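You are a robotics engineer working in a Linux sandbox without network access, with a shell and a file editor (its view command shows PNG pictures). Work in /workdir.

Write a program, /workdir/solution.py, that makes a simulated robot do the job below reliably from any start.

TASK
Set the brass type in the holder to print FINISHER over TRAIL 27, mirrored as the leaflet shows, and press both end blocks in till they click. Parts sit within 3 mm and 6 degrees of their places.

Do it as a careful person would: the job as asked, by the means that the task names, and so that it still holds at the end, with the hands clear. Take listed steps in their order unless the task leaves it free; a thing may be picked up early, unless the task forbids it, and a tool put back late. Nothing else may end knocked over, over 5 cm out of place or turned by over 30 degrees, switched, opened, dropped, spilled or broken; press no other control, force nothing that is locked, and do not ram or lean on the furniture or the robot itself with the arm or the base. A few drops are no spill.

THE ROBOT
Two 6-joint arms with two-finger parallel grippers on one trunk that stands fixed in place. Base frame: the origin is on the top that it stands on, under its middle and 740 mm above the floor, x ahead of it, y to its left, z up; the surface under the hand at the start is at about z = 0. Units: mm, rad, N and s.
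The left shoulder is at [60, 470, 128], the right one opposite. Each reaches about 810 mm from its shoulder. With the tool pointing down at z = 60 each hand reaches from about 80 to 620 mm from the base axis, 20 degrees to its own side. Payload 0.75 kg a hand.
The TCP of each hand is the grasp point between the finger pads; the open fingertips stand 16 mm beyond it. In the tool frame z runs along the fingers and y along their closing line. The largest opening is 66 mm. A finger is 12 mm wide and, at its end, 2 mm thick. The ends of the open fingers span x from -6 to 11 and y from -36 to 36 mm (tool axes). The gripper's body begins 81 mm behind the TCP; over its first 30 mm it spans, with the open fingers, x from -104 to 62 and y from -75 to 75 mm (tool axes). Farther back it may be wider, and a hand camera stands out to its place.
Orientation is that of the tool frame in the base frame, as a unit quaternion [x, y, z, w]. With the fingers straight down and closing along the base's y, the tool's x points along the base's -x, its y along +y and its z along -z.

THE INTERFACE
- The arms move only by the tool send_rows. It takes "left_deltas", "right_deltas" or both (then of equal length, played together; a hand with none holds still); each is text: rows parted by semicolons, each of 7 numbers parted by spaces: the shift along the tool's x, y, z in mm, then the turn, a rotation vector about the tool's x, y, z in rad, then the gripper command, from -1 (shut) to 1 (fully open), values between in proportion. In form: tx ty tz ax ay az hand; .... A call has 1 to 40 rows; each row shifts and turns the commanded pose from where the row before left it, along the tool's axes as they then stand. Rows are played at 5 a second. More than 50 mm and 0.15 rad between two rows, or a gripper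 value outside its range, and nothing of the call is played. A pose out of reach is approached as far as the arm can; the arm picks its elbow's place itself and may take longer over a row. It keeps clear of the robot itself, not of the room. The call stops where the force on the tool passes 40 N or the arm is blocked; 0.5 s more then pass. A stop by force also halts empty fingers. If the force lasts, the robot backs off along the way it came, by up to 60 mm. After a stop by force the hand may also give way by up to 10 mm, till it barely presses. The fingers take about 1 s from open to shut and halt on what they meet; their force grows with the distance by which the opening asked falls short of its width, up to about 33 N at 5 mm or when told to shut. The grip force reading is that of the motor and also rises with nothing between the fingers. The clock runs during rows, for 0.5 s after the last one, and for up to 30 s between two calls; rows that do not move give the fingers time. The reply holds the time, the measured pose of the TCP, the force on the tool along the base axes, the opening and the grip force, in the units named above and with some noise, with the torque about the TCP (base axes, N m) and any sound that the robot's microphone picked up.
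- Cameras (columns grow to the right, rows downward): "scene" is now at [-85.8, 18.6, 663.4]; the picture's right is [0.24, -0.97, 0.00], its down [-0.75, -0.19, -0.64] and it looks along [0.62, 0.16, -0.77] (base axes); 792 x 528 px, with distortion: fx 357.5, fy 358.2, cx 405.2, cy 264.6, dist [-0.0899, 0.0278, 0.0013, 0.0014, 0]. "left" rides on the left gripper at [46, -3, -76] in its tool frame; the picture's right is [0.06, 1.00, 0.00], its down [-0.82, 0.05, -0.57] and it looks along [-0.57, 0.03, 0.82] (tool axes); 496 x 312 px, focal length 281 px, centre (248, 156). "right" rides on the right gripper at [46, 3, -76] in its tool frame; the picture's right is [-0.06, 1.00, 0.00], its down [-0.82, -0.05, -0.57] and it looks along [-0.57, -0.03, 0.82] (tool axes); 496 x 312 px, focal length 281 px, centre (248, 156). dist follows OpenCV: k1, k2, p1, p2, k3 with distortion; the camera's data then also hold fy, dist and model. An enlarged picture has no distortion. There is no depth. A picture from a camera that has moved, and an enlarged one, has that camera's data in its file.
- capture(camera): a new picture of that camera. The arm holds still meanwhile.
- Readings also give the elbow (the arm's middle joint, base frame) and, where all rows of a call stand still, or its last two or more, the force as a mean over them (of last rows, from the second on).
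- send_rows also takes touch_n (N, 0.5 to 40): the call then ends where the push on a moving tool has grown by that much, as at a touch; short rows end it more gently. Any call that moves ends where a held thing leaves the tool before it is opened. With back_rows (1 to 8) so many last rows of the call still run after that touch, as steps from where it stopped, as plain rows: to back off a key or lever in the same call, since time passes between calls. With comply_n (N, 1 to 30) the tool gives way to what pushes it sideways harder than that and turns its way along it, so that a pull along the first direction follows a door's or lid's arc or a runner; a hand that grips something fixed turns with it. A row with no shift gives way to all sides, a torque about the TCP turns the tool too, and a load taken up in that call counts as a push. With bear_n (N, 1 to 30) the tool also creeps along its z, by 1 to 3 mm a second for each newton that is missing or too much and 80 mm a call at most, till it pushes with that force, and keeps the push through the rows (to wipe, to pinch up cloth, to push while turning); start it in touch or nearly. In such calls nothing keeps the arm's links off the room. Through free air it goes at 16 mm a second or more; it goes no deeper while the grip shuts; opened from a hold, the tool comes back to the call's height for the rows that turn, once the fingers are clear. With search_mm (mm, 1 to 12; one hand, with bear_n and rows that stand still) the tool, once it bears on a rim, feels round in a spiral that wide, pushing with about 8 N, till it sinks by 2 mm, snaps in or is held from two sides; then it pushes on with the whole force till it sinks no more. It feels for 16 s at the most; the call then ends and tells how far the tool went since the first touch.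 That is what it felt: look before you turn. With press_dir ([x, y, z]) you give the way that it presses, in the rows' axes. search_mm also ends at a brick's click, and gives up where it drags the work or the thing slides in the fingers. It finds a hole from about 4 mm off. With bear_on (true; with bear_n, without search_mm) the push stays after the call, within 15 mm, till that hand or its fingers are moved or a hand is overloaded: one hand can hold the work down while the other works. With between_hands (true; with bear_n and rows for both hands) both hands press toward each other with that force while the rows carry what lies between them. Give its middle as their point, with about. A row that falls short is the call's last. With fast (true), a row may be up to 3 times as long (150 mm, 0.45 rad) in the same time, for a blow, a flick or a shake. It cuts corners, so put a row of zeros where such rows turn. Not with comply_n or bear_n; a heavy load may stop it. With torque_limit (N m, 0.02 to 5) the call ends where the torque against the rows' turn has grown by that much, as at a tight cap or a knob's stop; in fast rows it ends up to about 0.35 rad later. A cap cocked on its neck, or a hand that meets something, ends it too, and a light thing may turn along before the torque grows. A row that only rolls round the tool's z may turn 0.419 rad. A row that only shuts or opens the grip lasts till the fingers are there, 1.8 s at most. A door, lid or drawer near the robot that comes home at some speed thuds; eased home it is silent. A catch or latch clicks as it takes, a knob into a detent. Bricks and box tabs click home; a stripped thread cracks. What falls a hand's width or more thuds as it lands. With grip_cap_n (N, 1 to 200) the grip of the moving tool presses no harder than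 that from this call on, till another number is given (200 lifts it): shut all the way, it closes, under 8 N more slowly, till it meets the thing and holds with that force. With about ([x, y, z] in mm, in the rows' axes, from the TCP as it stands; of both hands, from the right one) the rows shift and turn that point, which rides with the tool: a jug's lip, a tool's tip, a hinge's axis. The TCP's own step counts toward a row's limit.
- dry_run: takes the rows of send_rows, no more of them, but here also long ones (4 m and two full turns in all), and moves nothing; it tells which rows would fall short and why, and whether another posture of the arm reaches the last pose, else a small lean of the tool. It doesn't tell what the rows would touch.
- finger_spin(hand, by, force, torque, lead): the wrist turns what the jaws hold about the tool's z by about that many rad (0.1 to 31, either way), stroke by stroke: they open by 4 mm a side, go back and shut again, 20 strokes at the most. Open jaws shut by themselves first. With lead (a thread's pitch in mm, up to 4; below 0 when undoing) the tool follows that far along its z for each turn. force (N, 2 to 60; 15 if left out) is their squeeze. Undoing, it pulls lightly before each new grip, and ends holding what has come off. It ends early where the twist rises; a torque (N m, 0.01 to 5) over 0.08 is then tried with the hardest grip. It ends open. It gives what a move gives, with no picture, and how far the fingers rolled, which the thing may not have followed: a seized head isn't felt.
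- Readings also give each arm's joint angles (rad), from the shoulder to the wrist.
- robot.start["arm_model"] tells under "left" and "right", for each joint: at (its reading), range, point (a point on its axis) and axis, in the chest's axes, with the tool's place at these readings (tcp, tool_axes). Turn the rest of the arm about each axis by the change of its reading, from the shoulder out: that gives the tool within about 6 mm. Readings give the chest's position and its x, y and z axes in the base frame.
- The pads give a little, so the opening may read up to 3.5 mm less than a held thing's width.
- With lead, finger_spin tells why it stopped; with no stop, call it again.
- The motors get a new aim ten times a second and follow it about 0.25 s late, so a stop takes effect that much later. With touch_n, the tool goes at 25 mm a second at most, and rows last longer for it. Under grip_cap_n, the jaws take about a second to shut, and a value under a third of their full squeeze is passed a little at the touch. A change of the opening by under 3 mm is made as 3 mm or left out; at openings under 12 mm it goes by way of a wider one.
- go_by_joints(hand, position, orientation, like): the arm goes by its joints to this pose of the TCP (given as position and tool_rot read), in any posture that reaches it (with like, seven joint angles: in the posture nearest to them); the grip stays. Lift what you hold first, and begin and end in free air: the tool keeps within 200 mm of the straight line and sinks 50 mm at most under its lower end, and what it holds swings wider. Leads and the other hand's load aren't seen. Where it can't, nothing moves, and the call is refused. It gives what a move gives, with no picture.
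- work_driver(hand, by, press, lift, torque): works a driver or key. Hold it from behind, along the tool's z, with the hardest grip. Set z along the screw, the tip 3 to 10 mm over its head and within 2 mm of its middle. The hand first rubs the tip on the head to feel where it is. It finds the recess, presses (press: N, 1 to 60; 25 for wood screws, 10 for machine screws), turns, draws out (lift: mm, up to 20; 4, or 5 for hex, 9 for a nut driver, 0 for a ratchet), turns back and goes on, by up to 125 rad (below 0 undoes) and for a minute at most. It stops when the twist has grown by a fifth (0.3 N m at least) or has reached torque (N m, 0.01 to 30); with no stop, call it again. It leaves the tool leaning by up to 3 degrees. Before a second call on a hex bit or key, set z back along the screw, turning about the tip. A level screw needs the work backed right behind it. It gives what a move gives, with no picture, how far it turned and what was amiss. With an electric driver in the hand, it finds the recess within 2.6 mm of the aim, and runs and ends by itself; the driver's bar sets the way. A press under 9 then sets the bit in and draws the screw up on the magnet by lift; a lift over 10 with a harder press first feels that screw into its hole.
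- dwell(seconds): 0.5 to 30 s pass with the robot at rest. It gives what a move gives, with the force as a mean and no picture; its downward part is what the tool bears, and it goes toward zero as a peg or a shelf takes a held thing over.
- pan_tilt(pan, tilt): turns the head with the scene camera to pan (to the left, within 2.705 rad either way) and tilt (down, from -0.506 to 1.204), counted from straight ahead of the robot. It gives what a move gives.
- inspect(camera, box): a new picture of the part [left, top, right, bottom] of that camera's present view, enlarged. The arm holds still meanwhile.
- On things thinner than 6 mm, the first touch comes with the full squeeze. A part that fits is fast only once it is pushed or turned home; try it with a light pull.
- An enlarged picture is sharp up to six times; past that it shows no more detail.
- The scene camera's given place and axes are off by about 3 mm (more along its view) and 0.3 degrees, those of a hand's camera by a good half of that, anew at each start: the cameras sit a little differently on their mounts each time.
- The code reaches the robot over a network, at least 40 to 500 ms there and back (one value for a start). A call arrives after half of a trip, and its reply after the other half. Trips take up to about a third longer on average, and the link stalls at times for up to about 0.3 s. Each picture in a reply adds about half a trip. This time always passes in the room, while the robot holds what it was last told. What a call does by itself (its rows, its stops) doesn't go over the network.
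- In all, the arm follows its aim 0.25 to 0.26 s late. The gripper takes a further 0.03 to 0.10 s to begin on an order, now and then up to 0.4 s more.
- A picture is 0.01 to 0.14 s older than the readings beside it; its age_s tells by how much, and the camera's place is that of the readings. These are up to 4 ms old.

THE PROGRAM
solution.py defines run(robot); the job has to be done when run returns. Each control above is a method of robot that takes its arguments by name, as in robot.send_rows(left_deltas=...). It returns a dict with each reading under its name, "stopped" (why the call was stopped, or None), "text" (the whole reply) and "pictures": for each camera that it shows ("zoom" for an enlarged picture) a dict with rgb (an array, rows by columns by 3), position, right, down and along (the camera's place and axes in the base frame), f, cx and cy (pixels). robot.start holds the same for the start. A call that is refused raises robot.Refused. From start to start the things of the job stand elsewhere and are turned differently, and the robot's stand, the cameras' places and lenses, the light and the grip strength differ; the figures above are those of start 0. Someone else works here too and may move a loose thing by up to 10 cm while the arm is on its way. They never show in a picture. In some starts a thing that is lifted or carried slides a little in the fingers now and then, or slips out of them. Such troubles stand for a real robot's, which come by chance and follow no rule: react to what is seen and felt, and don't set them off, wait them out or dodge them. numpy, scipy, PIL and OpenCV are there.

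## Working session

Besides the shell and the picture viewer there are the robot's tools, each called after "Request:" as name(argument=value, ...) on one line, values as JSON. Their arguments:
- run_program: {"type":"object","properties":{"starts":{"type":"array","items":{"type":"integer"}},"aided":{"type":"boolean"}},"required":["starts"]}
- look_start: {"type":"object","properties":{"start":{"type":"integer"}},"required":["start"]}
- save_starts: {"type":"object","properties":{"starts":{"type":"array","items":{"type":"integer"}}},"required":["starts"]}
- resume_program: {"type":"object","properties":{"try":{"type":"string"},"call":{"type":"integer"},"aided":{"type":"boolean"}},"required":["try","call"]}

Start 0 reads:
t: 0.0
left_position: [371.8, 422.9, 291.2]
left_tool_rot: [-0.001, 1.0, 0.001, -0.004]
left_contact_force: [-0.7, 0.3, 0.2]
left_torque: [-0.01, 0.0, -0.03]
left_width: 65.9
left_grasp_force: 0.1
left_joint angles: [0.15, -0.12, 0.0, 1.496, 0.0, 1.777, 0.15]
left_elbow: [83.0, 467.2, 433.3]
right_position: [395.5, -469.3, 204.8]
right_tool_rot: [-0.002, 1.0, 0.0, -0.004]
right_contact_force: [-0.6, -0.1, -0.2]
right_torque: [0.04, 0.01, -0.01]
right_width: 65.9
right_grasp_force: 0.1
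right_joint angles: [0.002, -0.07, 0.0, 1.731, 0.0, 1.491, -0.003]
right_elbow: [98.8, -469.9, 431.0]
chest position: [0.1, -0.1, 127.8]
chest axes: [[1.0, 0.0, 0.0], [0.0, 1.0, 0.0], [0.0, 0.0, 1.0]]
head pan, tilt: [0.246, 0.881]
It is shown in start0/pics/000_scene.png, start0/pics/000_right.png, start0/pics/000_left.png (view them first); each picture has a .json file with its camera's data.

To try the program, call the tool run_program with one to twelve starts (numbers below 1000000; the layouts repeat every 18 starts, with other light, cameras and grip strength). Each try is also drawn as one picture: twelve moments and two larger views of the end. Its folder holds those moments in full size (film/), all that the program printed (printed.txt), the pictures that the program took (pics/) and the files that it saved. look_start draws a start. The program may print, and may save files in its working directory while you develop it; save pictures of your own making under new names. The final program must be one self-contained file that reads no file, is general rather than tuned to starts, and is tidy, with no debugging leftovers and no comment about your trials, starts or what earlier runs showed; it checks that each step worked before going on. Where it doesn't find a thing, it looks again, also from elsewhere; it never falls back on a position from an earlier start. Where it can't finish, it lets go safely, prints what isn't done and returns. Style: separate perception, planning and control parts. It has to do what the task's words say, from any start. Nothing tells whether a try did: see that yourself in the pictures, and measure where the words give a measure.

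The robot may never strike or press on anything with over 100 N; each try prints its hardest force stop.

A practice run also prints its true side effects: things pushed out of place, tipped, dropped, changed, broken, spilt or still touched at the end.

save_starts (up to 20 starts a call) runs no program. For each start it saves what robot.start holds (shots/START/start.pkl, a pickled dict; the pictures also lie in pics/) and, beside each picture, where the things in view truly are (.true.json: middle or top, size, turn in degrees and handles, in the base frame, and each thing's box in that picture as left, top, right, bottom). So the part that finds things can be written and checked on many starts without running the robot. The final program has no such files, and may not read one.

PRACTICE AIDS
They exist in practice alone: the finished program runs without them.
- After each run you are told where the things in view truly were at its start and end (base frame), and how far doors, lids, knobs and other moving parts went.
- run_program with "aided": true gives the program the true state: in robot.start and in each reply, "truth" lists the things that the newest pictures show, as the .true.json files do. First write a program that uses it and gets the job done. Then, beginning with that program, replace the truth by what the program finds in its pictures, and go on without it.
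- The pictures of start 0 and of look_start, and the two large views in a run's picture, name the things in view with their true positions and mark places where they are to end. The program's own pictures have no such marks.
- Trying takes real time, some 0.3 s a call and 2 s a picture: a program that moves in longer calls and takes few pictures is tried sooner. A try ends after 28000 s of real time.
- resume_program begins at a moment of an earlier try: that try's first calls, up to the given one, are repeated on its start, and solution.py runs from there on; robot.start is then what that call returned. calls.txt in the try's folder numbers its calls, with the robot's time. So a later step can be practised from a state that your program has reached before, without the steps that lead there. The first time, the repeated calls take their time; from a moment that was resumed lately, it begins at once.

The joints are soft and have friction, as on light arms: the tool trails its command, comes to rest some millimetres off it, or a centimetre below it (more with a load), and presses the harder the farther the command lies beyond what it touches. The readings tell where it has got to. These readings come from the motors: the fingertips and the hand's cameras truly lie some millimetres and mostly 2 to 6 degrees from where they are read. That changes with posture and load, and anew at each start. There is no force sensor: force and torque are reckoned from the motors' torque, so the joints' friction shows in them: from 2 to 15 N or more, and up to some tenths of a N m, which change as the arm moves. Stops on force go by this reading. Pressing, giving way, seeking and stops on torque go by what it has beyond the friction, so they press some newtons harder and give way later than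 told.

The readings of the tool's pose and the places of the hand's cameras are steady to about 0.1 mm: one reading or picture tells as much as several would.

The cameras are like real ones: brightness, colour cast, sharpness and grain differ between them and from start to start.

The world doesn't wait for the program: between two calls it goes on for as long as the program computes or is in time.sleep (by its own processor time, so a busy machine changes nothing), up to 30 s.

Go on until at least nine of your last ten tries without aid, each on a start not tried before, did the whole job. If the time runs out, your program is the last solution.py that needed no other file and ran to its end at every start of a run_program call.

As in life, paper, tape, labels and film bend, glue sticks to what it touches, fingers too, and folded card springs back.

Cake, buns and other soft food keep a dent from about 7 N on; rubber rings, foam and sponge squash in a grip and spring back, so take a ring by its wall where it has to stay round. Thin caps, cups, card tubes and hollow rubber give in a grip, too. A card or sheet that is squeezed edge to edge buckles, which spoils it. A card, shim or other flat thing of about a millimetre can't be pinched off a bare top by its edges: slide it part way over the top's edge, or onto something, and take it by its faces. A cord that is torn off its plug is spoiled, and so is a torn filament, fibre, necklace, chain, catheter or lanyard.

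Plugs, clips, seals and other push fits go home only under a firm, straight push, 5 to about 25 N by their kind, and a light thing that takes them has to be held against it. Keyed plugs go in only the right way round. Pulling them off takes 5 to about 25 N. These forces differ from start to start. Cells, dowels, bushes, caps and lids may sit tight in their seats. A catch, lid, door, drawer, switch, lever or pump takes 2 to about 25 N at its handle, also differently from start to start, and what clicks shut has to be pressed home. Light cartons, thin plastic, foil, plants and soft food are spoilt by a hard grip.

```bash
cd /workdir; ls -laR . | head -50; cat start0/pics/*.json; nproc; free -g; python3 -c "import cv2, numpy, scipy; print(cv2.__version__, numpy.__version__, scipy.__version__)"
```

```text
.:
total 16
drwxr-xr-x  4 agent agent 4096 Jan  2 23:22 .
drwxr-xr-x 22 root  root  4096 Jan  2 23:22 ..
drwxr-xr-x  2 agent agent 4096 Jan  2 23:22 pics
drwxr-xr-x  3 agent agent 4096 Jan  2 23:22 start0

./pics:
total 8
drwxr-xr-x 2 agent agent 4096 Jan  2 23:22 .
drwxr-xr-x 4 agent agent 4096 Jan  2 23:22 ..

./start0:
total 12
drwxr-xr-x 3 agent agent 4096 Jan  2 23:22 .
drwxr-xr-x 4 agent agent 4096 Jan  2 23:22 ..
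drwxr-xr-x 2 agent agent 4096 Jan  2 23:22 pics

./start0/pics:
total 1040
drwxr-xr-x 2 agent agent   4096 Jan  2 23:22 .
drwxr-xr-x 3 agent agent   4096 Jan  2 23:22 ..
-rw-r--r-- 1 agent agent    194 Jan  1  1970 000_left.json
-rw-r--r-- 1 agent agent 204100 Jan  1  1970 000_left.png
-rw-r--r-- 1 agent agent    195 Jan  1  1970 000_right.json
-rw-r--r-- 1 agent agent 213925 Jan  1  1970 000_right.png
-rw-r--r-- 1 agent agent    272 Jan  1  1970 000_scene.json
-rw-r--r-- 1 agent agent 621175 Jan  1  1970 000_scene.png
{"position": [323.8, 420.5, 367.8], "right": [-0.0625, 0.998, 0.0012], "down": [0.8217, 0.0508, 0.5677], "along": [0.5665, 0.0364, -0.8233], "f": 281.0, "cx": 248.0, "cy": 156.0, "age_s": 0.112}{"position": [350.4, -467.2, 281.2], "right": [0.0545, 0.9986, -0.0022], "down": [0.8218, -0.0437, 0.568], "along": [0.567, -0.0328, -0.823], "f": 281.0, "cx": 248.0, "cy": 156.0, "age_s": 0.112}{"position": [-85.8, 18.6, 663.4], "right": [0.2439, -0.9698, 0.0], "down": [-0.7485, -0.1882, -0.6359], "along": [0.6167, 0.1551, -0.7718], "f": 357.5, "cx": 405.2, "cy": 264.6, "fy": 358.2, "dist": [-0.0899, 0.0278, 0.0013, 0.0014, 0], "model": "radial", "age_s": 0.119}2
               total        used        free      shared  buff/cache   available
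Mem:               3           0           3           0           0           3
Swap:              0           0           0
4.12.0 2.3.5 1.16.1
```

View /workdir/start0/pics/000_scene.png

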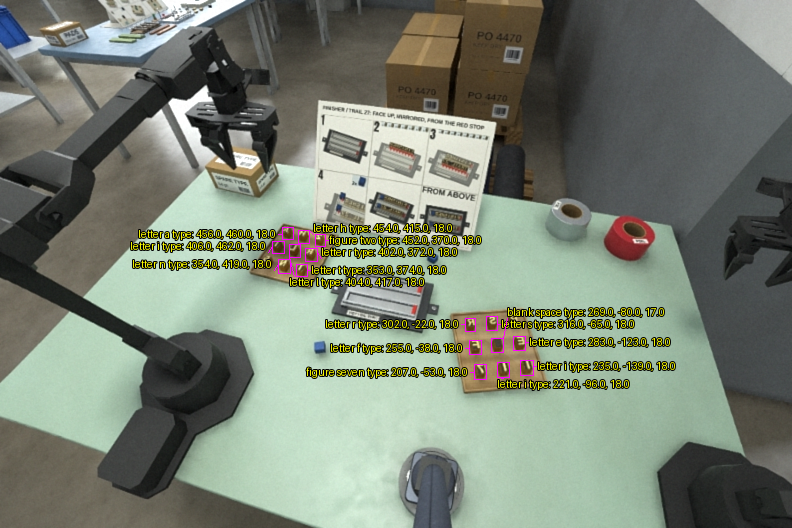

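View /workdir/start0/pics/000_right.png

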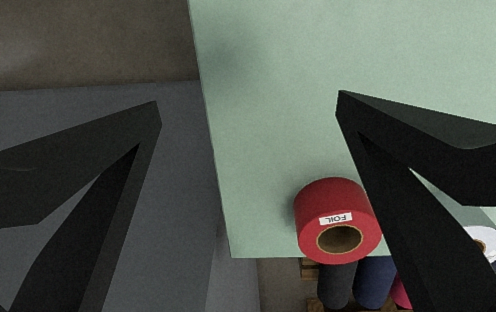

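View /workdir/start0/pics/000_left.png

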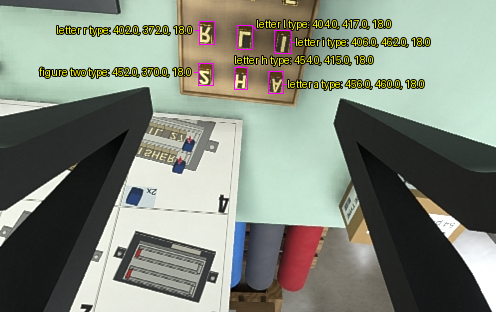

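Request:
save_starts(starts=[0,1,2,3,4,5,6,7,8,9,10,11,12,13,14,15,16,17])

```text
shots/0: start.pkl, pics/000_scene.true.json, pics/000_right.true.json, pics/000_left.true.json
shots/1: start.pkl, pics/000_scene.true.json, pics/000_right.true.json, pics/000_left.true.json
shots/2: start.pkl, pics/000_scene.true.json, pics/000_right.true.json, pics/000_left.true.json
shots/3: start.pkl, pics/000_scene.true.json, pics/000_right.true.json, pics/000_left.true.json
shots/4: start.pkl, pics/000_scene.true.json, pics/000_right.true.json, pics/000_left.true.json
shots/5: start.pkl, pics/000_scene.true.json, pics/000_right.true.json, pics/000_left.true.json
shots/6: start.pkl, pics/000_scene.true.json, pics/000_right.true.json, pics/000_left.true.json
shots/7: start.pkl, pics/000_scene.true.json, pics/000_right.true.json, pics/000_left.true.json
shots/8: start.pkl, pics/000_scene.true.json, pics/000_right.true.json, pics/000_left.true.json
shots/9: start.pkl, pics/000_scene.true.json, pics/000_right.true.json, pics/000_left.true.json
shots/10: start.pkl, pics/000_scene.true.json, pics/000_right.true.json, pics/000_left.true.json
shots/11: start.pkl, pics/000_scene.true.json, pics/000_right.true.json, pics/000_left.true.json
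shots/12: start.pkl, pics/000_scene.true.json, pics/000_right.true.json, pics/000_left.true.json
shots/13: start.pkl, pics/000_scene.true.json, pics/000_right.true.json, pics/000_left.true.json
shots/14: start.pkl, pics/000_scene.true.json, pics/000_right.true.json, pics/000_left.true.json
shots/15: start.pkl, pics/000_scene.true.json, pics/000_right.true.json, pics/000_left.true.json
shots/16: start.pkl, pics/000_scene.true.json, pics/000_right.true.json, pics/000_left.true.json
shots/17: start.pkl, pics/000_scene.true.json, pics/000_right.true.json, pics/000_left.true.json
```

```bash
cd /workdir; ls -R shots/0; cat shots/0/pics/000_scene.true.json; echo; python3 -c "
import pickle
d=pickle.load(open('shots/0/start.pkl','rb'))
for k,v in d.items():
    if k=='pictures':
        for c,p in v.items(): print(c,{a:(b if a!='rgb' else b.shape) for a,b in p.items()})
    else: print(k,repr(v))
"
```

```text
shots/0:
pics
start.pkl

shots/0/pics:
000_left.json
000_left.png
000_left.true.json
000_right.json
000_right.png
000_right.true.json
000_scene.json
000_scene.png
000_scene.true.json
{"time_s": 0.0, "things": [{"name": "letter f type", "centre": [255.0, -38.0, 18.0], "size": [15.0, 20.0, 23.0], "yaw": -72.0, "tilt": 0, "foot_top_z": [6.0, 29.0], "box": [469, 340, 481, 354]}, {"name": "letter i type", "centre": [406.0, 462.0, 18.0], "size": [15.0, 20.0, 23.0], "yaw": -92.0, "tilt": 0, "foot_top_z": [6.0, 29.0], "box": [272, 241, 284, 253]}, {"name": "letter n type", "centre": [354.0, 419.0, 18.0], "size": [15.0, 20.0, 23.0], "yaw": -92.0, "tilt": 0, "foot_top_z": [6.0, 29.0], "box": [278, 259, 290, 273]}, {"name": "letter i type", "centre": [221.0, -96.0, 18.0], "size": [15.0, 20.0, 23.0], "yaw": -72.0, "tilt": 0, "foot_top_z": [6.0, 29.0], "box": [497, 362, 509, 377]},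 {"name": "letter s type", "centre": [316.0, -65.0, 18.0], "size": [15.0, 20.0, 23.0], "yaw": -72.0, "tilt": 0, "foot_top_z": [6.0, 29.0], "box": [486, 316, 497, 330]}, {"name": "letter h type", "centre": [454.0, 415.0, 18.0], "size": [15.0, 20.0, 23.0], "yaw": -92.0, "tilt": 0, "foot_top_z": [6.0, 29.0], "box": [298, 230, 309, 243]}, {"name": "letter e type", "centre": [283.0, -123.0, 18.0], "size": [15.0, 20.0, 23.0], "yaw": -72.0, "tilt": 0, "foot_top_z": [6.0, 29.0], "box": [513, 336, 525, 350]}, {"name": "letter r type", "centre": [402.0, 372.0, 18.0], "size": [15.0, 20.0, 23.0], "yaw": -92.0, "tilt": 0, "foot_top_z": [6.0, 29.0], "box": [305, 248, 317, 261]}, {"name": "letter t type", "centre": [353.0, 374.0, 18.0], "size": [15.0, 20.0, 23.0], "yaw": -92.0, "tilt": 0, "foot_top_z": [6.0, 29.0], "box": [296, 264, 307, 276]}, {"name": "letter r type", "centre": [302.0, -22.0, 18.0], "size": [15.0, 20.0, 23.0], "yaw": -72.0, "tilt": 0, "foot_top_z": [6.0, 29.0], "box": [465, 318, 475, 331]}, {"name": "letter a type", "centre": [456.0, 460.0, 18.0], "size": [15.0, 20.0, 23.0], "yaw": -92.0, "tilt": 0, "foot_top_z": [6.0, 29.0], "box": [282, 227, 293, 239]}, {"name": "letter i type", "centre": [235.0, -139.0, 18.0], "size": [15.0, 20.0, 23.0], "yaw": -72.0, "tilt": 0, "foot_top_z": [6.0, 29.0], "box": [520, 360, 533, 375]}, {"name": "letter l type", "centre": [404.0, 417.0, 18.0], "size": [15.0, 20.0, 23.0], "yaw": -92.0, "tilt": 0, "foot_top_z": [6.0, 29.0], "box": [289, 244, 300, 257]}, {"name": "blank space type", "centre": [269.0, -80.0, 17.0], "size": [15.0, 20.0, 21.0], "yaw": -72.0, "tilt": 0, "foot_top_z": [6.0, 27.0], "box": [491, 338, 503, 352]}, {"name": "figure two type", "centre": [452.0, 370.0, 18.0], "size": [15.0, 20.0, 23.0], "yaw": -92.0, "tilt": 0, "foot_top_z":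 [6.0, 29.0], "box": [315, 234, 325, 246]}, {"name": "figure seven type", "centre": [207.0, -53.0, 18.0], "size": [15.0, 20.0, 23.0], "yaw": -72.0, "tilt": 0, "foot_top_z": [6.0, 29.0], "box": [474, 364, 486, 379]}]}
stopped None
text 't: 0.0\nleft_position: [371.8, 422.9, 291.2]\nleft_tool_rot: [-0.001, 1.0, 0.001, -0.004]\nleft_contact_force: [-0.7, 0.3, 0.2]\nleft_torque: [-0.01, 0.0, -0.03]\nleft_width: 65.9\nleft_grasp_force: 0.1\nleft_joint angles: [0.15, -0.12, 0.0, 1.496, 0.0, 1.777, 0.15]\nleft_elbow: [83.0, 467.2, 433.3]\nright_position: [395.5, -469.3, 204.8]\nright_tool_rot: [-0.002, 1.0, 0.0, -0.004]\nright_contact_force: [-0.6, -0.1, -0.2]\nright_torque: [0.04, 0.01, -0.01]\nright_width: 65.9\nright_grasp_force: 0.1\nright_joint angles: [0.002, -0.07, 0.0, 1.731, 0.0, 1.491, -0.003]\nright_elbow: [98.8, -469.9, 431.0]\nchest position: [0.1, -0.1, 127.8]\nchest axes: [[1.0, 0.0, 0.0], [0.0, 1.0, 0.0], [0.0, 0.0, 1.0]]\nhead pan, tilt: [0.246, 0.881]'
t 0.0
left_position [371.8, 422.9, 291.2]
left_tool_rot [-0.001, 1.0, 0.001, -0.004]
left_contact_force [-0.7, 0.3, 0.2]
left_torque [-0.01, 0.0, -0.03]
left_width 65.9
left_grasp_force 0.1
left_joint angles [0.15, -0.12, 0.0, 1.496, 0.0, 1.777, 0.15]
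left_elbow [83.0, 467.2, 433.3]
right_position [395.5, -469.3, 204.8]
right_tool_rot [-0.002, 1.0, 0.0, -0.004]
right_contact_force [-0.6, -0.1, -0.2]
right_torque [0.04, 0.01, -0.01]
right_width 65.9
right_grasp_force 0.1
right_joint angles [0.002, -0.07, 0.0, 1.731, 0.0, 1.491, -0.003]
right_elbow [98.8, -469.9, 431.0]
chest position [0.1, -0.1, 127.8]
chest axes [[1.0, 0.0, 0.0], [0.0, 1.0, 0.0], [0.0, 0.0, 1.0]]
head pan, tilt [0.246, 0.881]
scene {'position': array([-85.8,  18.6, 663.4]), 'right': array([ 0.2439, -0.9698,  0.    ]), 'down': array([-0.7485, -0.1882, -0.6359]), 'along': array([ 0.6167,  0.1551, -0.7718]), 'f': 357.5, 'cx': 405.2, 'cy': 264.6, 'fy': 358.2, 'dist': array([-0.0899,  0.0278,  0.0013,  0.0014,  0.    ]), 'model': 'radial', 'age_s': 0.119, 'rgb': (528, 792, 3)}
right {'position': array([ 350.4, -467.2,  281.2]), 'right': array([ 0.0545,  0.9986, -0.0022]), 'down': array([ 0.8218, -0.0437,  0.568 ]), 'along': array([ 0.567 , -0.0328, -0.823 ]), 'f': 281.0, 'cx': 248.0, 'cy': 156.0, 'age_s': 0.112, 'rgb': (312, 496, 3)}
left {'position': array([323.8, 420.5, 367.8]), 'right': array([-0.0625,  0.998 ,  0.0012]), 'down': array([0.8217, 0.0508, 0.5677]), 'along': array([ 0.5665,  0.0364, -0.8233]), 'f': 281.0, 'cx': 248.0, 'cy': 156.0, 'age_s': 0.112, 'rgb': (312, 496, 3)}
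arm_model {'left': {'at': [0.15027, -0.12008, 0.0, 1.49575, -0.0007, 1.77622, 0.15097], 'range': [[-3.05433, 3.05433], [-1.81514, 1.22173], [0.0, 0.0], [0.03491, 3.10669], [-3.05433, 3.05433], [-1.8326, 2.19911], [-3.05433, 3.05433]], 'point': [[60.0, 470.0, -48.0], [60.0, 470.0, 0.0], [60.0, 470.0, 0.0], [82.9, 466.5, 305.0], [276.9, 437.2, 343.8], [373.9, 422.5, 363.2], [372.8, 422.7, 258.4]], 'axis': [[0.0, 0.0, -1.0], [0.1497, 0.9887, 0.0], [0.0, 0.0, 0.0], [0.1497, 0.9887, 0.0], [-0.97, 0.1469, -0.1939], [0.1496, 0.9888, 0.0008], [0.0101, -0.0023, 0.9999]], 'slides': [False, False, False, False, False, False, False], 'tcp': [372.0, 422.9, 163.4], 'tool_axes': [[-1.0, -0.0017, 0.0093], [-0.0016, 1.0, 0.0023], [-0.0093, 0.0023, -1.0]]}, 'right': {'at': [0.00175, -0.06946, 0.0, 1.73084, 0.00017, 1.48999, -0.00314], 'range': [[-3.05433, 3.05433], [-1.81514, 1.22173], [0.0, 0.0], [0.03491, 3.10669], [-3.05433, 3.05433], [-1.8326, 2.19911], [-3.05433, 3.05433]], 'point': [[60.0, -470.0, -48.0], [60.0, -470.0, 0.0], [60.0, -470.0, 0.0], [98.6, -469.9, 303.4], [297.8, -469.6, 285.3], [397.4, -469.4, 276.3], [396.4, -469.4, 171.6]], 'axis': [[0.0, 0.0, 1.0], [-0.0018, 1.0, 0.0], [0.0, 0.0, 0.0], [-0.0018, 1.0, 0.0], [0.9959, 0.0018, -0.0905], [-0.0018, 1.0, 0.0002], [-0.0098, 0.0002, -1.0]], 'slides': [False, False, False, False, False, False, False], 'tcp': [395.5, -469.3, 76.6], 'tool_axes': [[-1.0, -0.0042, 0.009], [-0.0042, 1.0, 0.0003], [-0.009, 0.0002, -1.0]]}}
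```

```bash
cd /workdir; python3 -c "
import cv2, numpy as np
for g in range(3):
    ims=[cv2.imread(f'shots/{i}/pics/000_scene.png') for i in range(g*6,g*6+6)]
    m=np.vstack([np.hstack(ims[0:2]),np.hstack(ims[2:4]),np.hstack(ims[4:6])])
    cv2.imwrite(f'/tmp/m{g}.png',m)
"
```

```text
(no output)
```

View /tmp/m0.png

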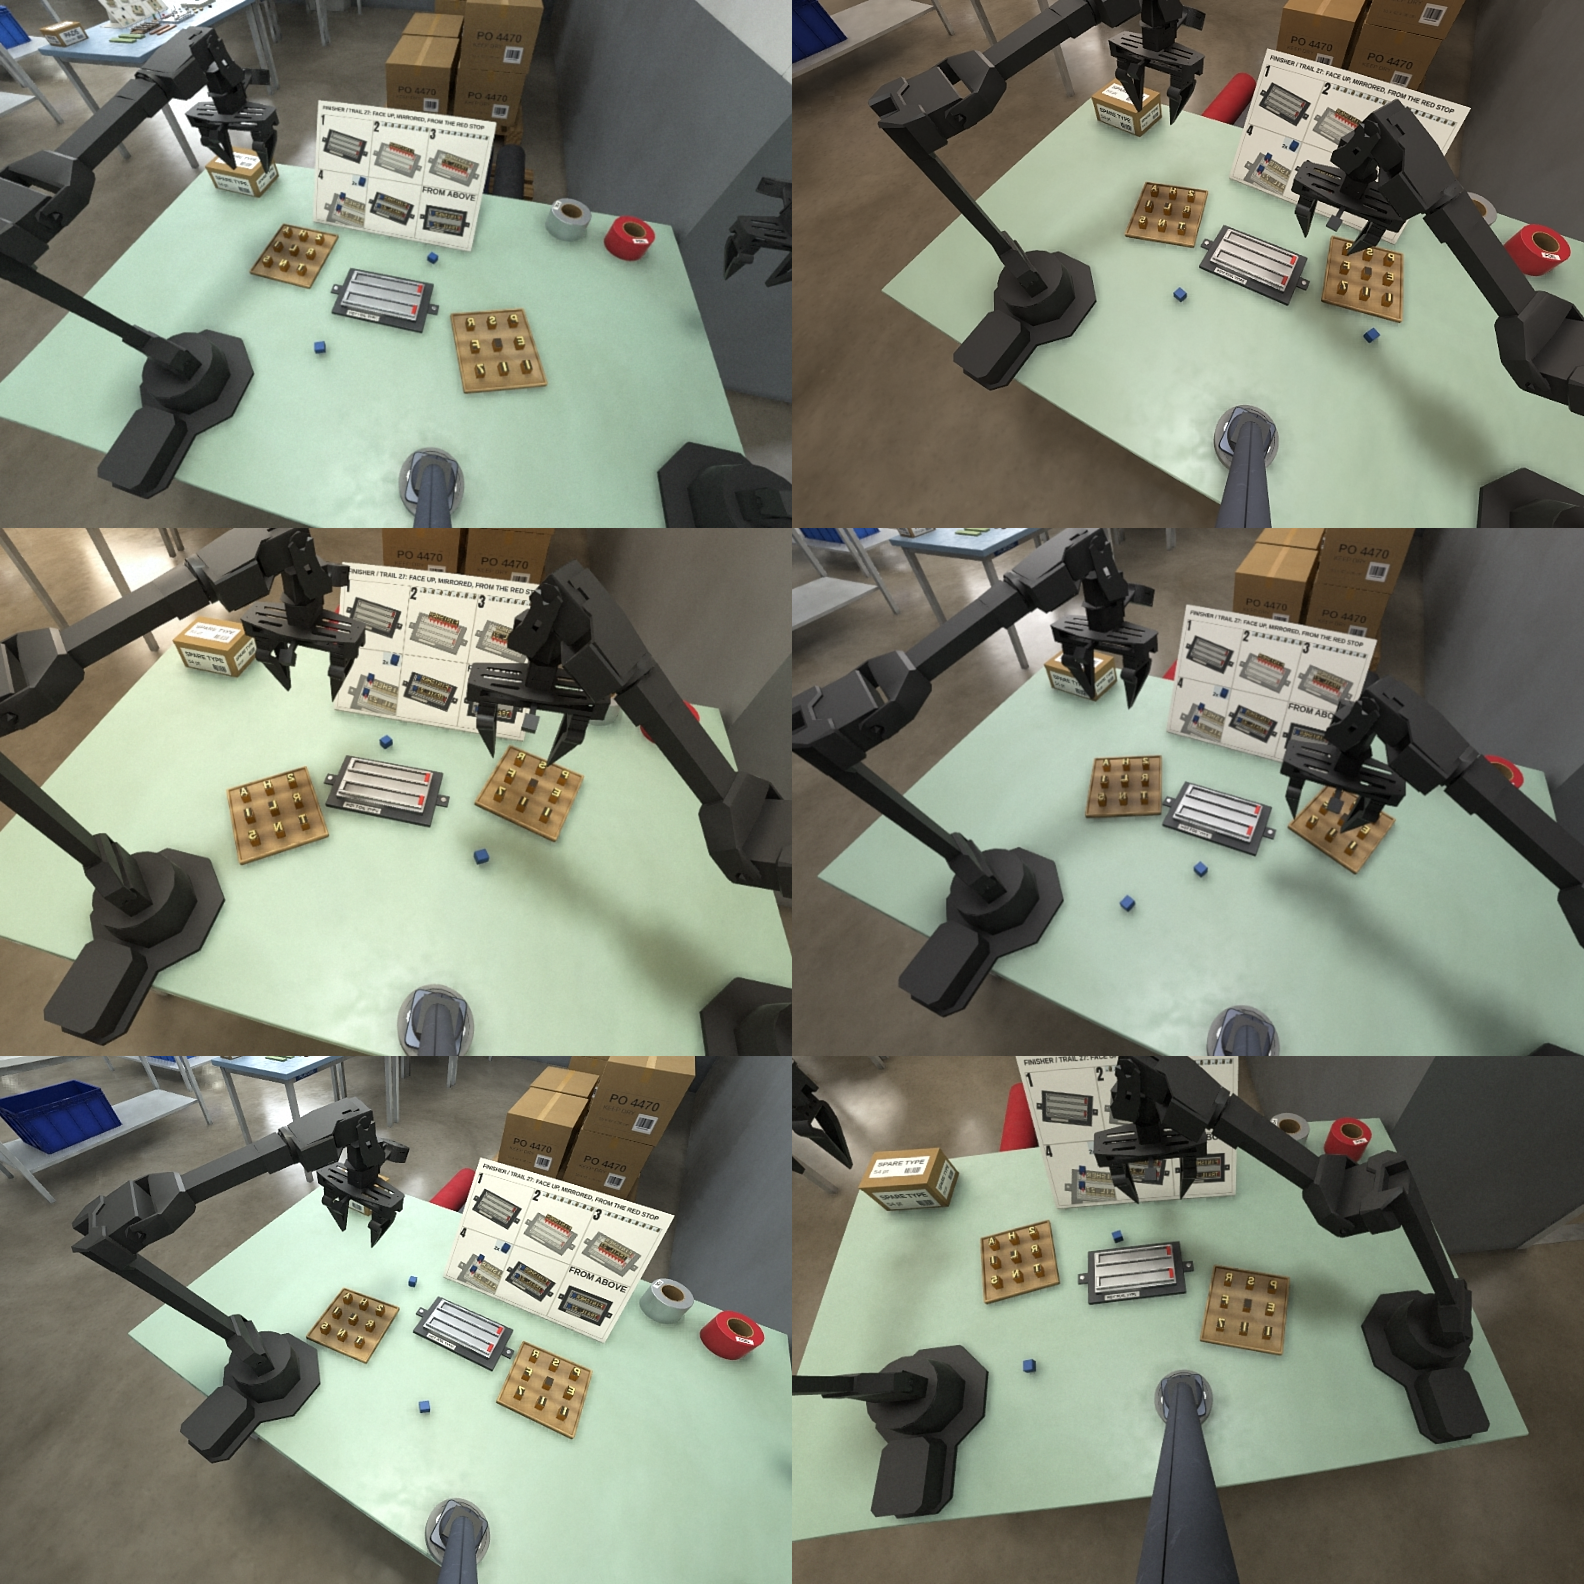

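View /tmp/m1.png

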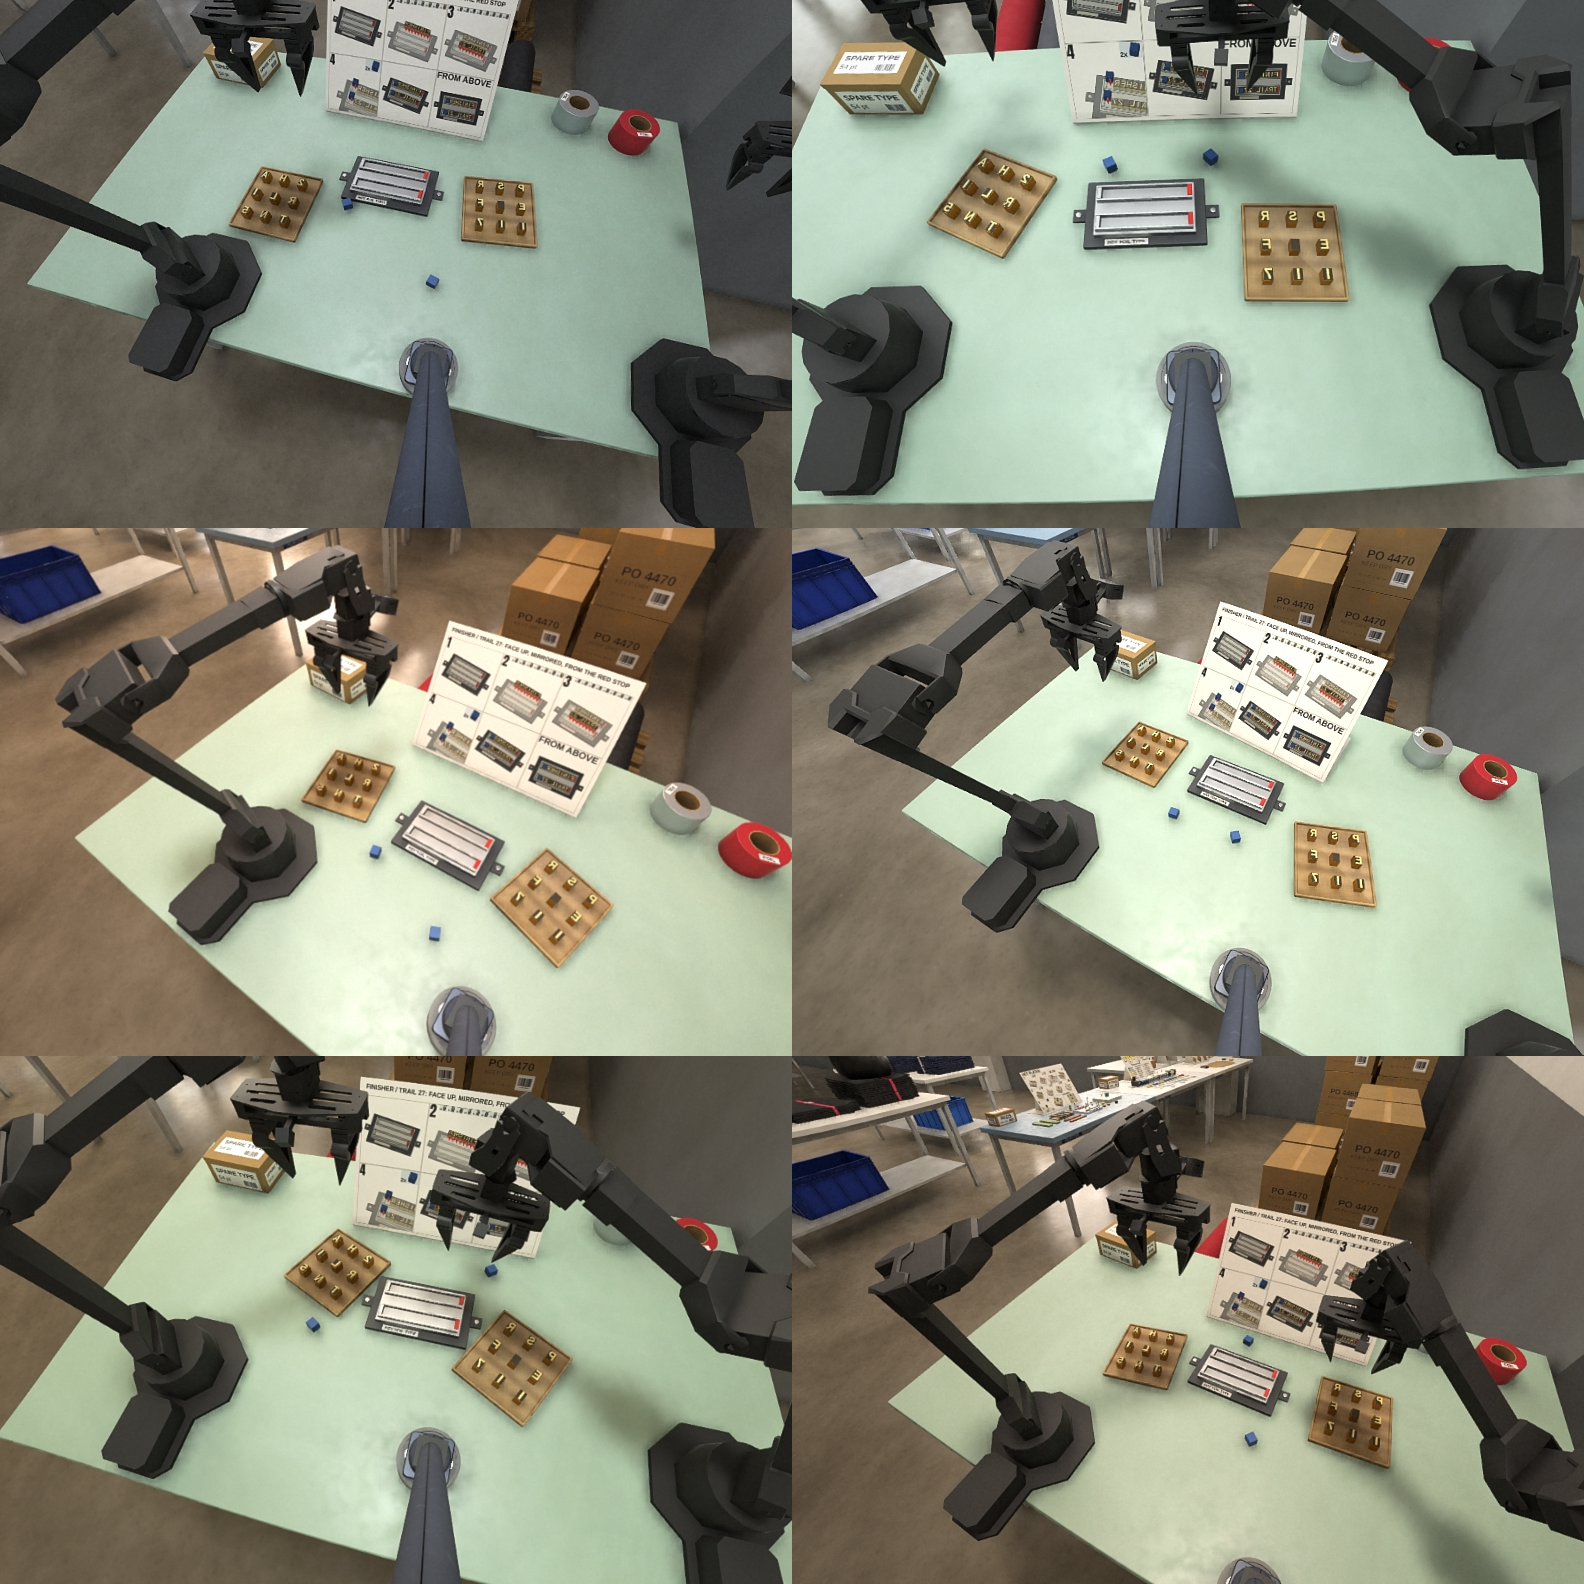

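View /tmp/m2.png

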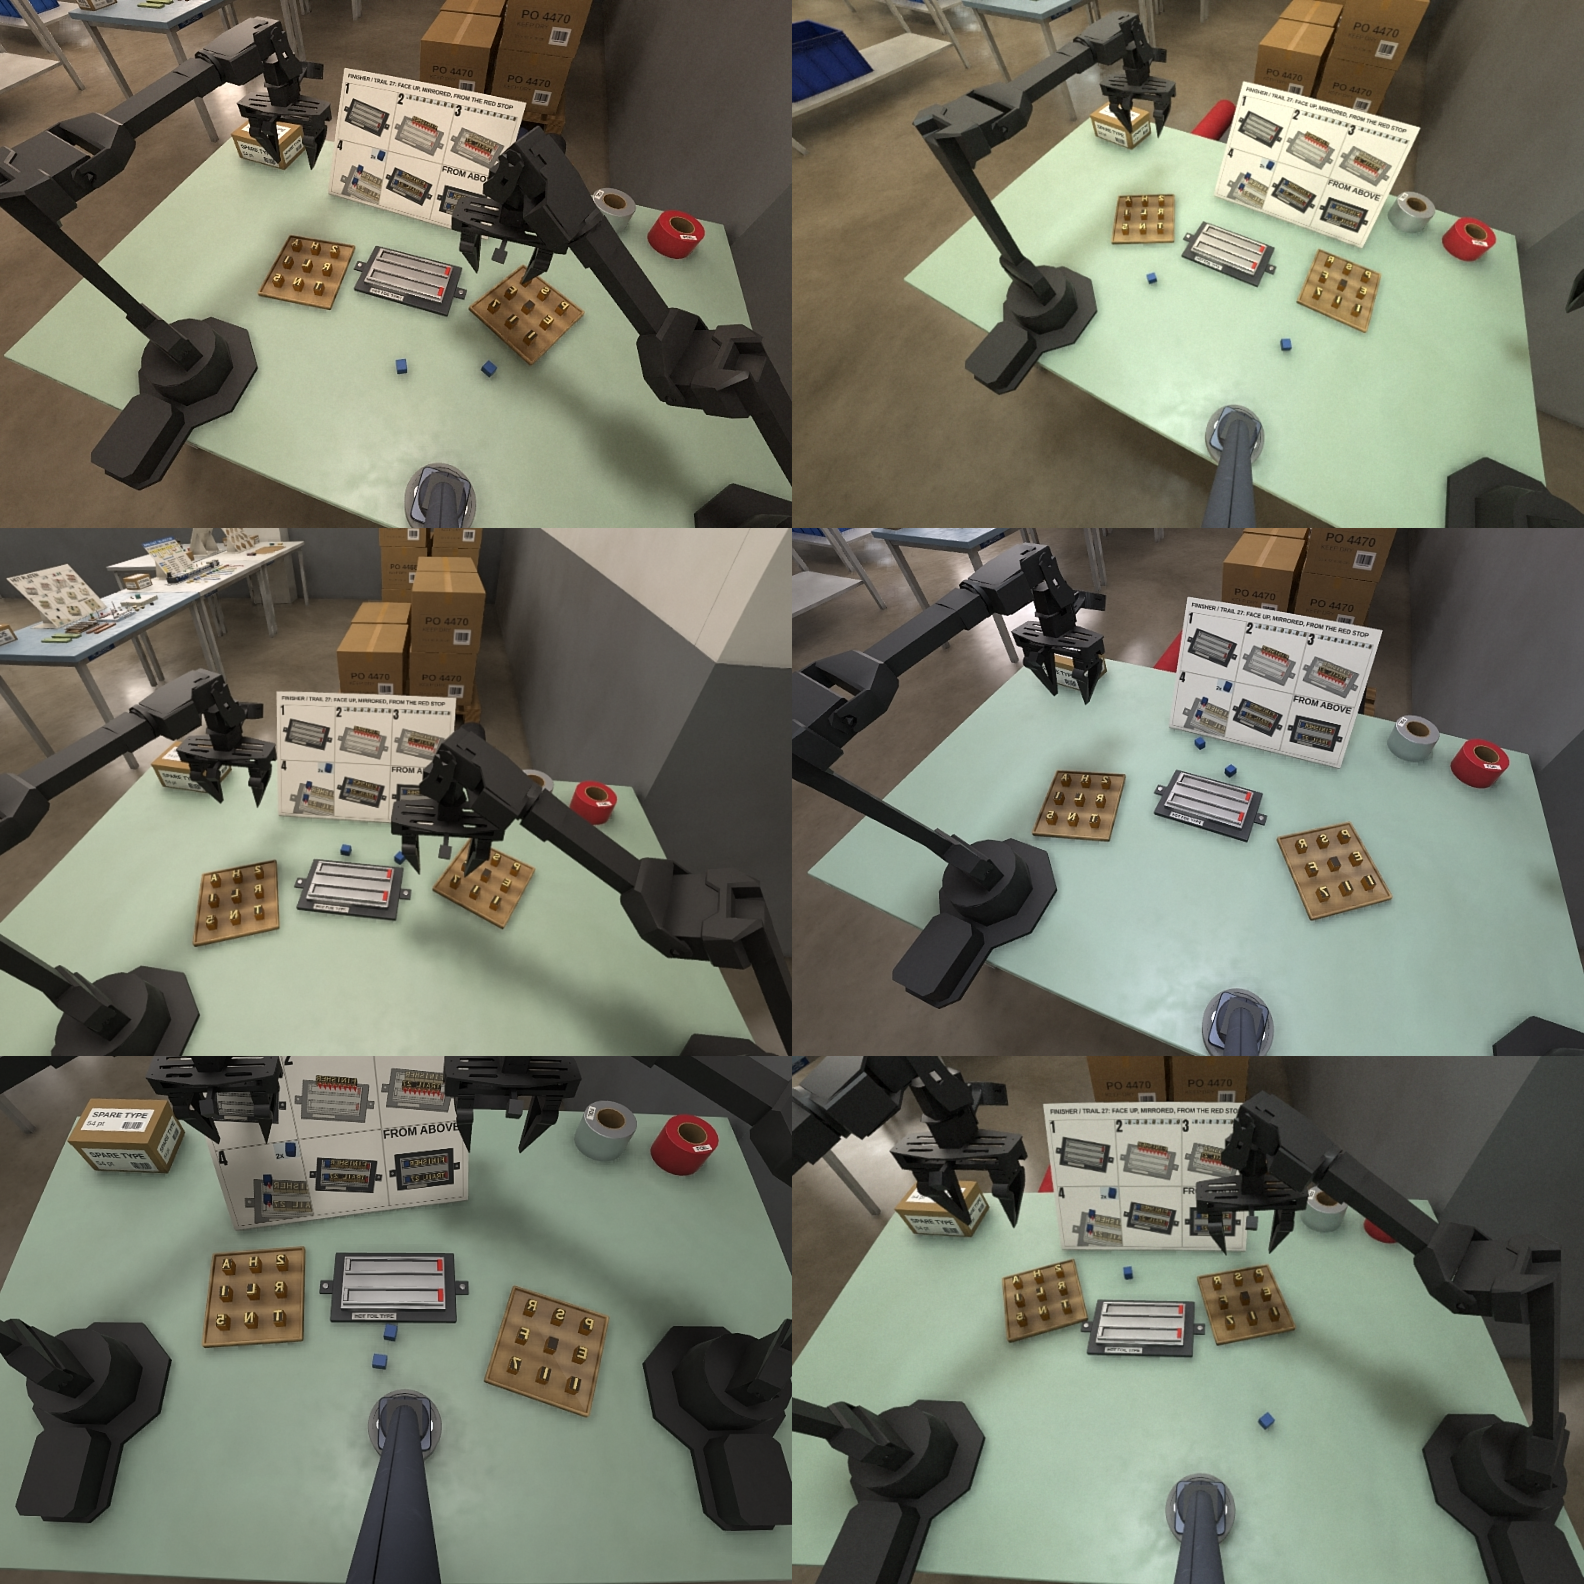

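```bash
cd /workdir; cat > solution.py <<'E'
def run(robot):
    for box in ([300,90,510,260],[310,160,400,240],[360,170,430,245],[410,180,485,255],[360,110,500,190],[320,255,450,345],[435,300,560,400],[240,215,350,295],[305,335,335,360]):
        r=robot.inspect(camera='scene',box=box)
        print(r['text'])
        print({k:(v if k!='rgb' else v.shape) for k,v in r['pictures']['zoom'].items()})
E
```

```text
(no output)
```

Request:
run_program(starts=[0], aided=true)

```text
start 0: the program ran to its end; ended at 1 s after 9 calls; force stops 0; side effects: none; picture: runs/002_start0/film.png
truly, at the start (base frame, mm): letter f type middle [255.0, -38.0, 18.0], turned -72.0 degrees; letter i type middle [406.0, 462.0, 18.0], turned -92.0 degrees; letter n type middle [354.0, 419.0, 18.0], turned -92.0 degrees; letter i type middle [221.0, -96.0, 18.0], turned -72.0 degrees; letter s type middle [316.0, -65.0, 18.0], turned -72.0 degrees; letter h type middle [454.0, 415.0, 18.0], turned -92.0 degrees; letter e type middle [283.0, -123.0, 18.0], turned -72.0 degrees; letter r type middle [402.0, 372.0, 18.0], turned -92.0 degrees; letter t type middle [353.0, 374.0, 18.0], turned -92.0 degrees; letter r type middle [302.0, -22.0, 18.0], turned -72.0 degrees; letter a type middle [456.0, 460.0, 18.0], turned -92.0 degrees; letter i type middle [235.0, -139.0, 18.0], turned -72.0 degrees; letter l type middle [404.0, 417.0, 18.0], turned -92.0 degrees; blank space type middle [269.0, -80.0, 17.0], turned -72.0 degrees; figure two type middle [452.0, 370.0, 18.0], turned -92.0 degrees; figure seven type middle [207.0, -53.0, 18.0], turned -72.0 degrees
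truly, at the end (base frame, mm): letter f type middle [255.0, -38.0, 18.0], turned -72.0 degrees; letter i type middle [406.0, 462.0, 18.0], turned -92.0 degrees; letter n type middle [354.0, 419.0, 18.0], turned -92.0 degrees; letter i type middle [221.0, -96.0, 18.0], turned -72.0 degrees; letter s type middle [316.0, -65.0, 18.0], turned -72.0 degrees; letter h type middle [454.0, 415.0, 18.0], turned -92.0 degrees; letter e type middle [283.0, -123.0, 18.0], turned -72.0 degrees; letter r type middle [402.0, 372.0, 18.0], turned -92.0 degrees; letter t type middle [353.0, 374.0, 18.0], turned -92.0 degrees; letter r type middle [302.0, -22.0, 18.0], turned -72.0 degrees; letter a type middle [456.0, 460.0, 18.0], turned -92.0 degrees; letter i type middle [235.0, -139.0, 18.0], turned -72.0 degrees; letter l type middle [404.0, 417.0, 18.0], turned -92.0 degrees; blank space type middle [269.0, -80.0, 17.0], turned -72.0 degrees; figure two type middle [452.0, 370.0, 18.0], turned -92.0 degrees; figure seven type middle [207.0, -53.0, 18.0], turned -72.0 degrees
0.1551, -0.7718]), 'f': 1068.6, 'cx': 397.3, 'cy': 537.2, 'age_s': 0.132, 'rgb': (524, 792, 3)}
6.42 times; it has an f, cx and cy of its own
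{'position': array([-85.8,  18.6, 663.4]), 'right': array([ 0.2438, -0.9698,  0.    ]), 'down': array([-0.7485, -0.1882, -0.6359]), 'along': array([ 0.6167,  0.1551, -0.7718]), 'f': 2296.2, 'cx': 723.4, 'cy': 681.2, 'age_s': 0.112, 'rgb': (524, 792, 3)}
6.91 times; it has an f, cx and cy of its own
{'position': array([-85.8,  18.6, 663.4]), 'right': array([ 0.2439, -0.9698,  0.    ]), 'down': array([-0.7485, -0.1882, -0.6359]), 'along': array([ 0.6167,  0.1551, -0.7718]), 'f': 2472.0, 'cx': 467.4, 'cy': 658.7, 'age_s': 0.128, 'rgb': (524, 792, 3)}
6.91 times; it has an f, cx and cy of its own
{'position': array([-85.8,  18.6, 663.4]), 'right': array([ 0.2439, -0.9698,  0.    ]), 'down': array([-0.7485, -0.1882, -0.6359]), 'along': array([ 0.6167,  0.1551, -0.7718]), 'f': 2472.0, 'cx': 101.1, 'cy': 589.7, 'age_s': 0.111, 'rgb': (524, 792, 3)}
5.53 times; it has an f, cx and cy of its own
{'position': array([-85.8,  18.6, 663.4]), 'right': array([ 0.2439, -0.9698,  0.    ]), 'down': array([-0.7485, -0.1882, -0.6359]), 'along': array([ 0.6167,  0.1551, -0.7718]), 'f': 1978.6, 'cx': 255.7, 'cy': 906.1, 'age_s': 0.127, 'rgb': (524, 792, 3)}
5.78 times; it has an f, cx and cy of its own
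{'position': array([-85.8,  18.6, 663.4]), 'right': array([ 0.2439, -0.9698,  0.    ]), 'down': array([-0.7485, -0.1882, -0.6359]), 'along': array([ 0.6167,  0.1551, -0.7718]), 'f': 2065.7, 'cx': 514.7, 'cy': 55.5, 'age_s': 0.134, 'rgb': (524, 792, 3)}
5.07 times; it has an f, cx and cy of its own
{'position': array([-85.8,  18.6, 663.4]), 'right': array([ 0.2439, -0.9698,  0.    ]), 'down': array([-0.7485, -0.1882, -0.6359]), 'along': array([ 0.6167,  0.1551, -0.7718]), 'f': 1813.9, 'cx': -82.3, 'cy': -179.3, 'age_s': 0.107, 'rgb': (524, 792, 3)}
6.42 times; it has an f, cx and cy of its own
{'position': array([-85.8,  18.6, 663.4]), 'right': array([ 0.2439, -0.9698,  0.    ]), 'down': array([-0.7485, -0.1882, -0.6359]), 'along': array([ 0.6167,  0.1551, -0.7718]), 'f': 2293.7, 'cx': 1116.0, 'cy': 325.6, 'age_s': 0.133, 'rgb': (524, 792, 3)}
14.32 times; it has an f, cx and cy of its own
{'position': array([-85.8,  18.6, 663.4]), 'right': array([ 0.2439, -0.9698,  0.    ]), 'down': array([-0.7485, -0.1882, -0.6359]), 'along': array([ 0.6167,  0.1551, -0.7718]), 'f': 5118.9, 'cx': 1629.9, 'cy': -935.2, 'age_s': 0.126, 'rgb': (524, 792, 3)}
```

```bash
cd /workdir; ls -R runs/002_start0 | head -60; cat runs/002_start0/calls.txt; python3 -c "
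import cv2, numpy as np, glob
f=sorted(glob.glob('runs/002_start0/pics/*zoom*.png'))
print(f)
ims=[cv2.imread(x) for x in f]
cv2.imwrite('/tmp/a.png',np.vstack([np.hstack(ims[0:2]),np.hstack([ims[3],ims[4]])]))
cv2.imwrite('/tmp/b.png',np.vstack([np.hstack(ims[5:7]),np.hstack([ims[7],ims[8]])]))
"
```

```text
runs/002_start0:
calls.txt
film
film.png
pics
printed.txt
solution.py

runs/002_start0/film:
00_0s.png
01_0s.png
02_0s.png
03_0s.png
04_0s.png
05_0s.png
06_1s.png
07_1s.png
08_1s.png
09_1s.png
10_1s.png
11_1s.png

runs/002_start0/pics:
000_left.json
000_left.png
000_right.json
000_right.png
000_scene.json
000_scene.png
001_zoom.json
001_zoom.png
002_zoom.json
002_zoom.png
003_zoom.json
003_zoom.png
004_zoom.json
004_zoom.png
005_zoom.json
005_zoom.png
006_zoom.json
006_zoom.png
007_zoom.json
007_zoom.png
008_zoom.json
008_zoom.png
009_zoom.json
009_zoom.png
1 0.1 s inspect
2 0.3 s inspect
3 0.4 s inspect
4 0.6 s inspect
5 0.7 s inspect
6 0.8 s inspect
7 1.0 s inspect
8 1.1 s inspect
9 1.3 s inspect
['runs/002_start0/pics/001_zoom.png', 'runs/002_start0/pics/002_zoom.png', 'runs/002_start0/pics/003_zoom.png', 'runs/002_start0/pics/004_zoom.png', 'runs/002_start0/pics/005_zoom.png', 'runs/002_start0/pics/006_zoom.png', 'runs/002_start0/pics/007_zoom.png', 'runs/002_start0/pics/008_zoom.png', 'runs/002_start0/pics/009_zoom.png']
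```

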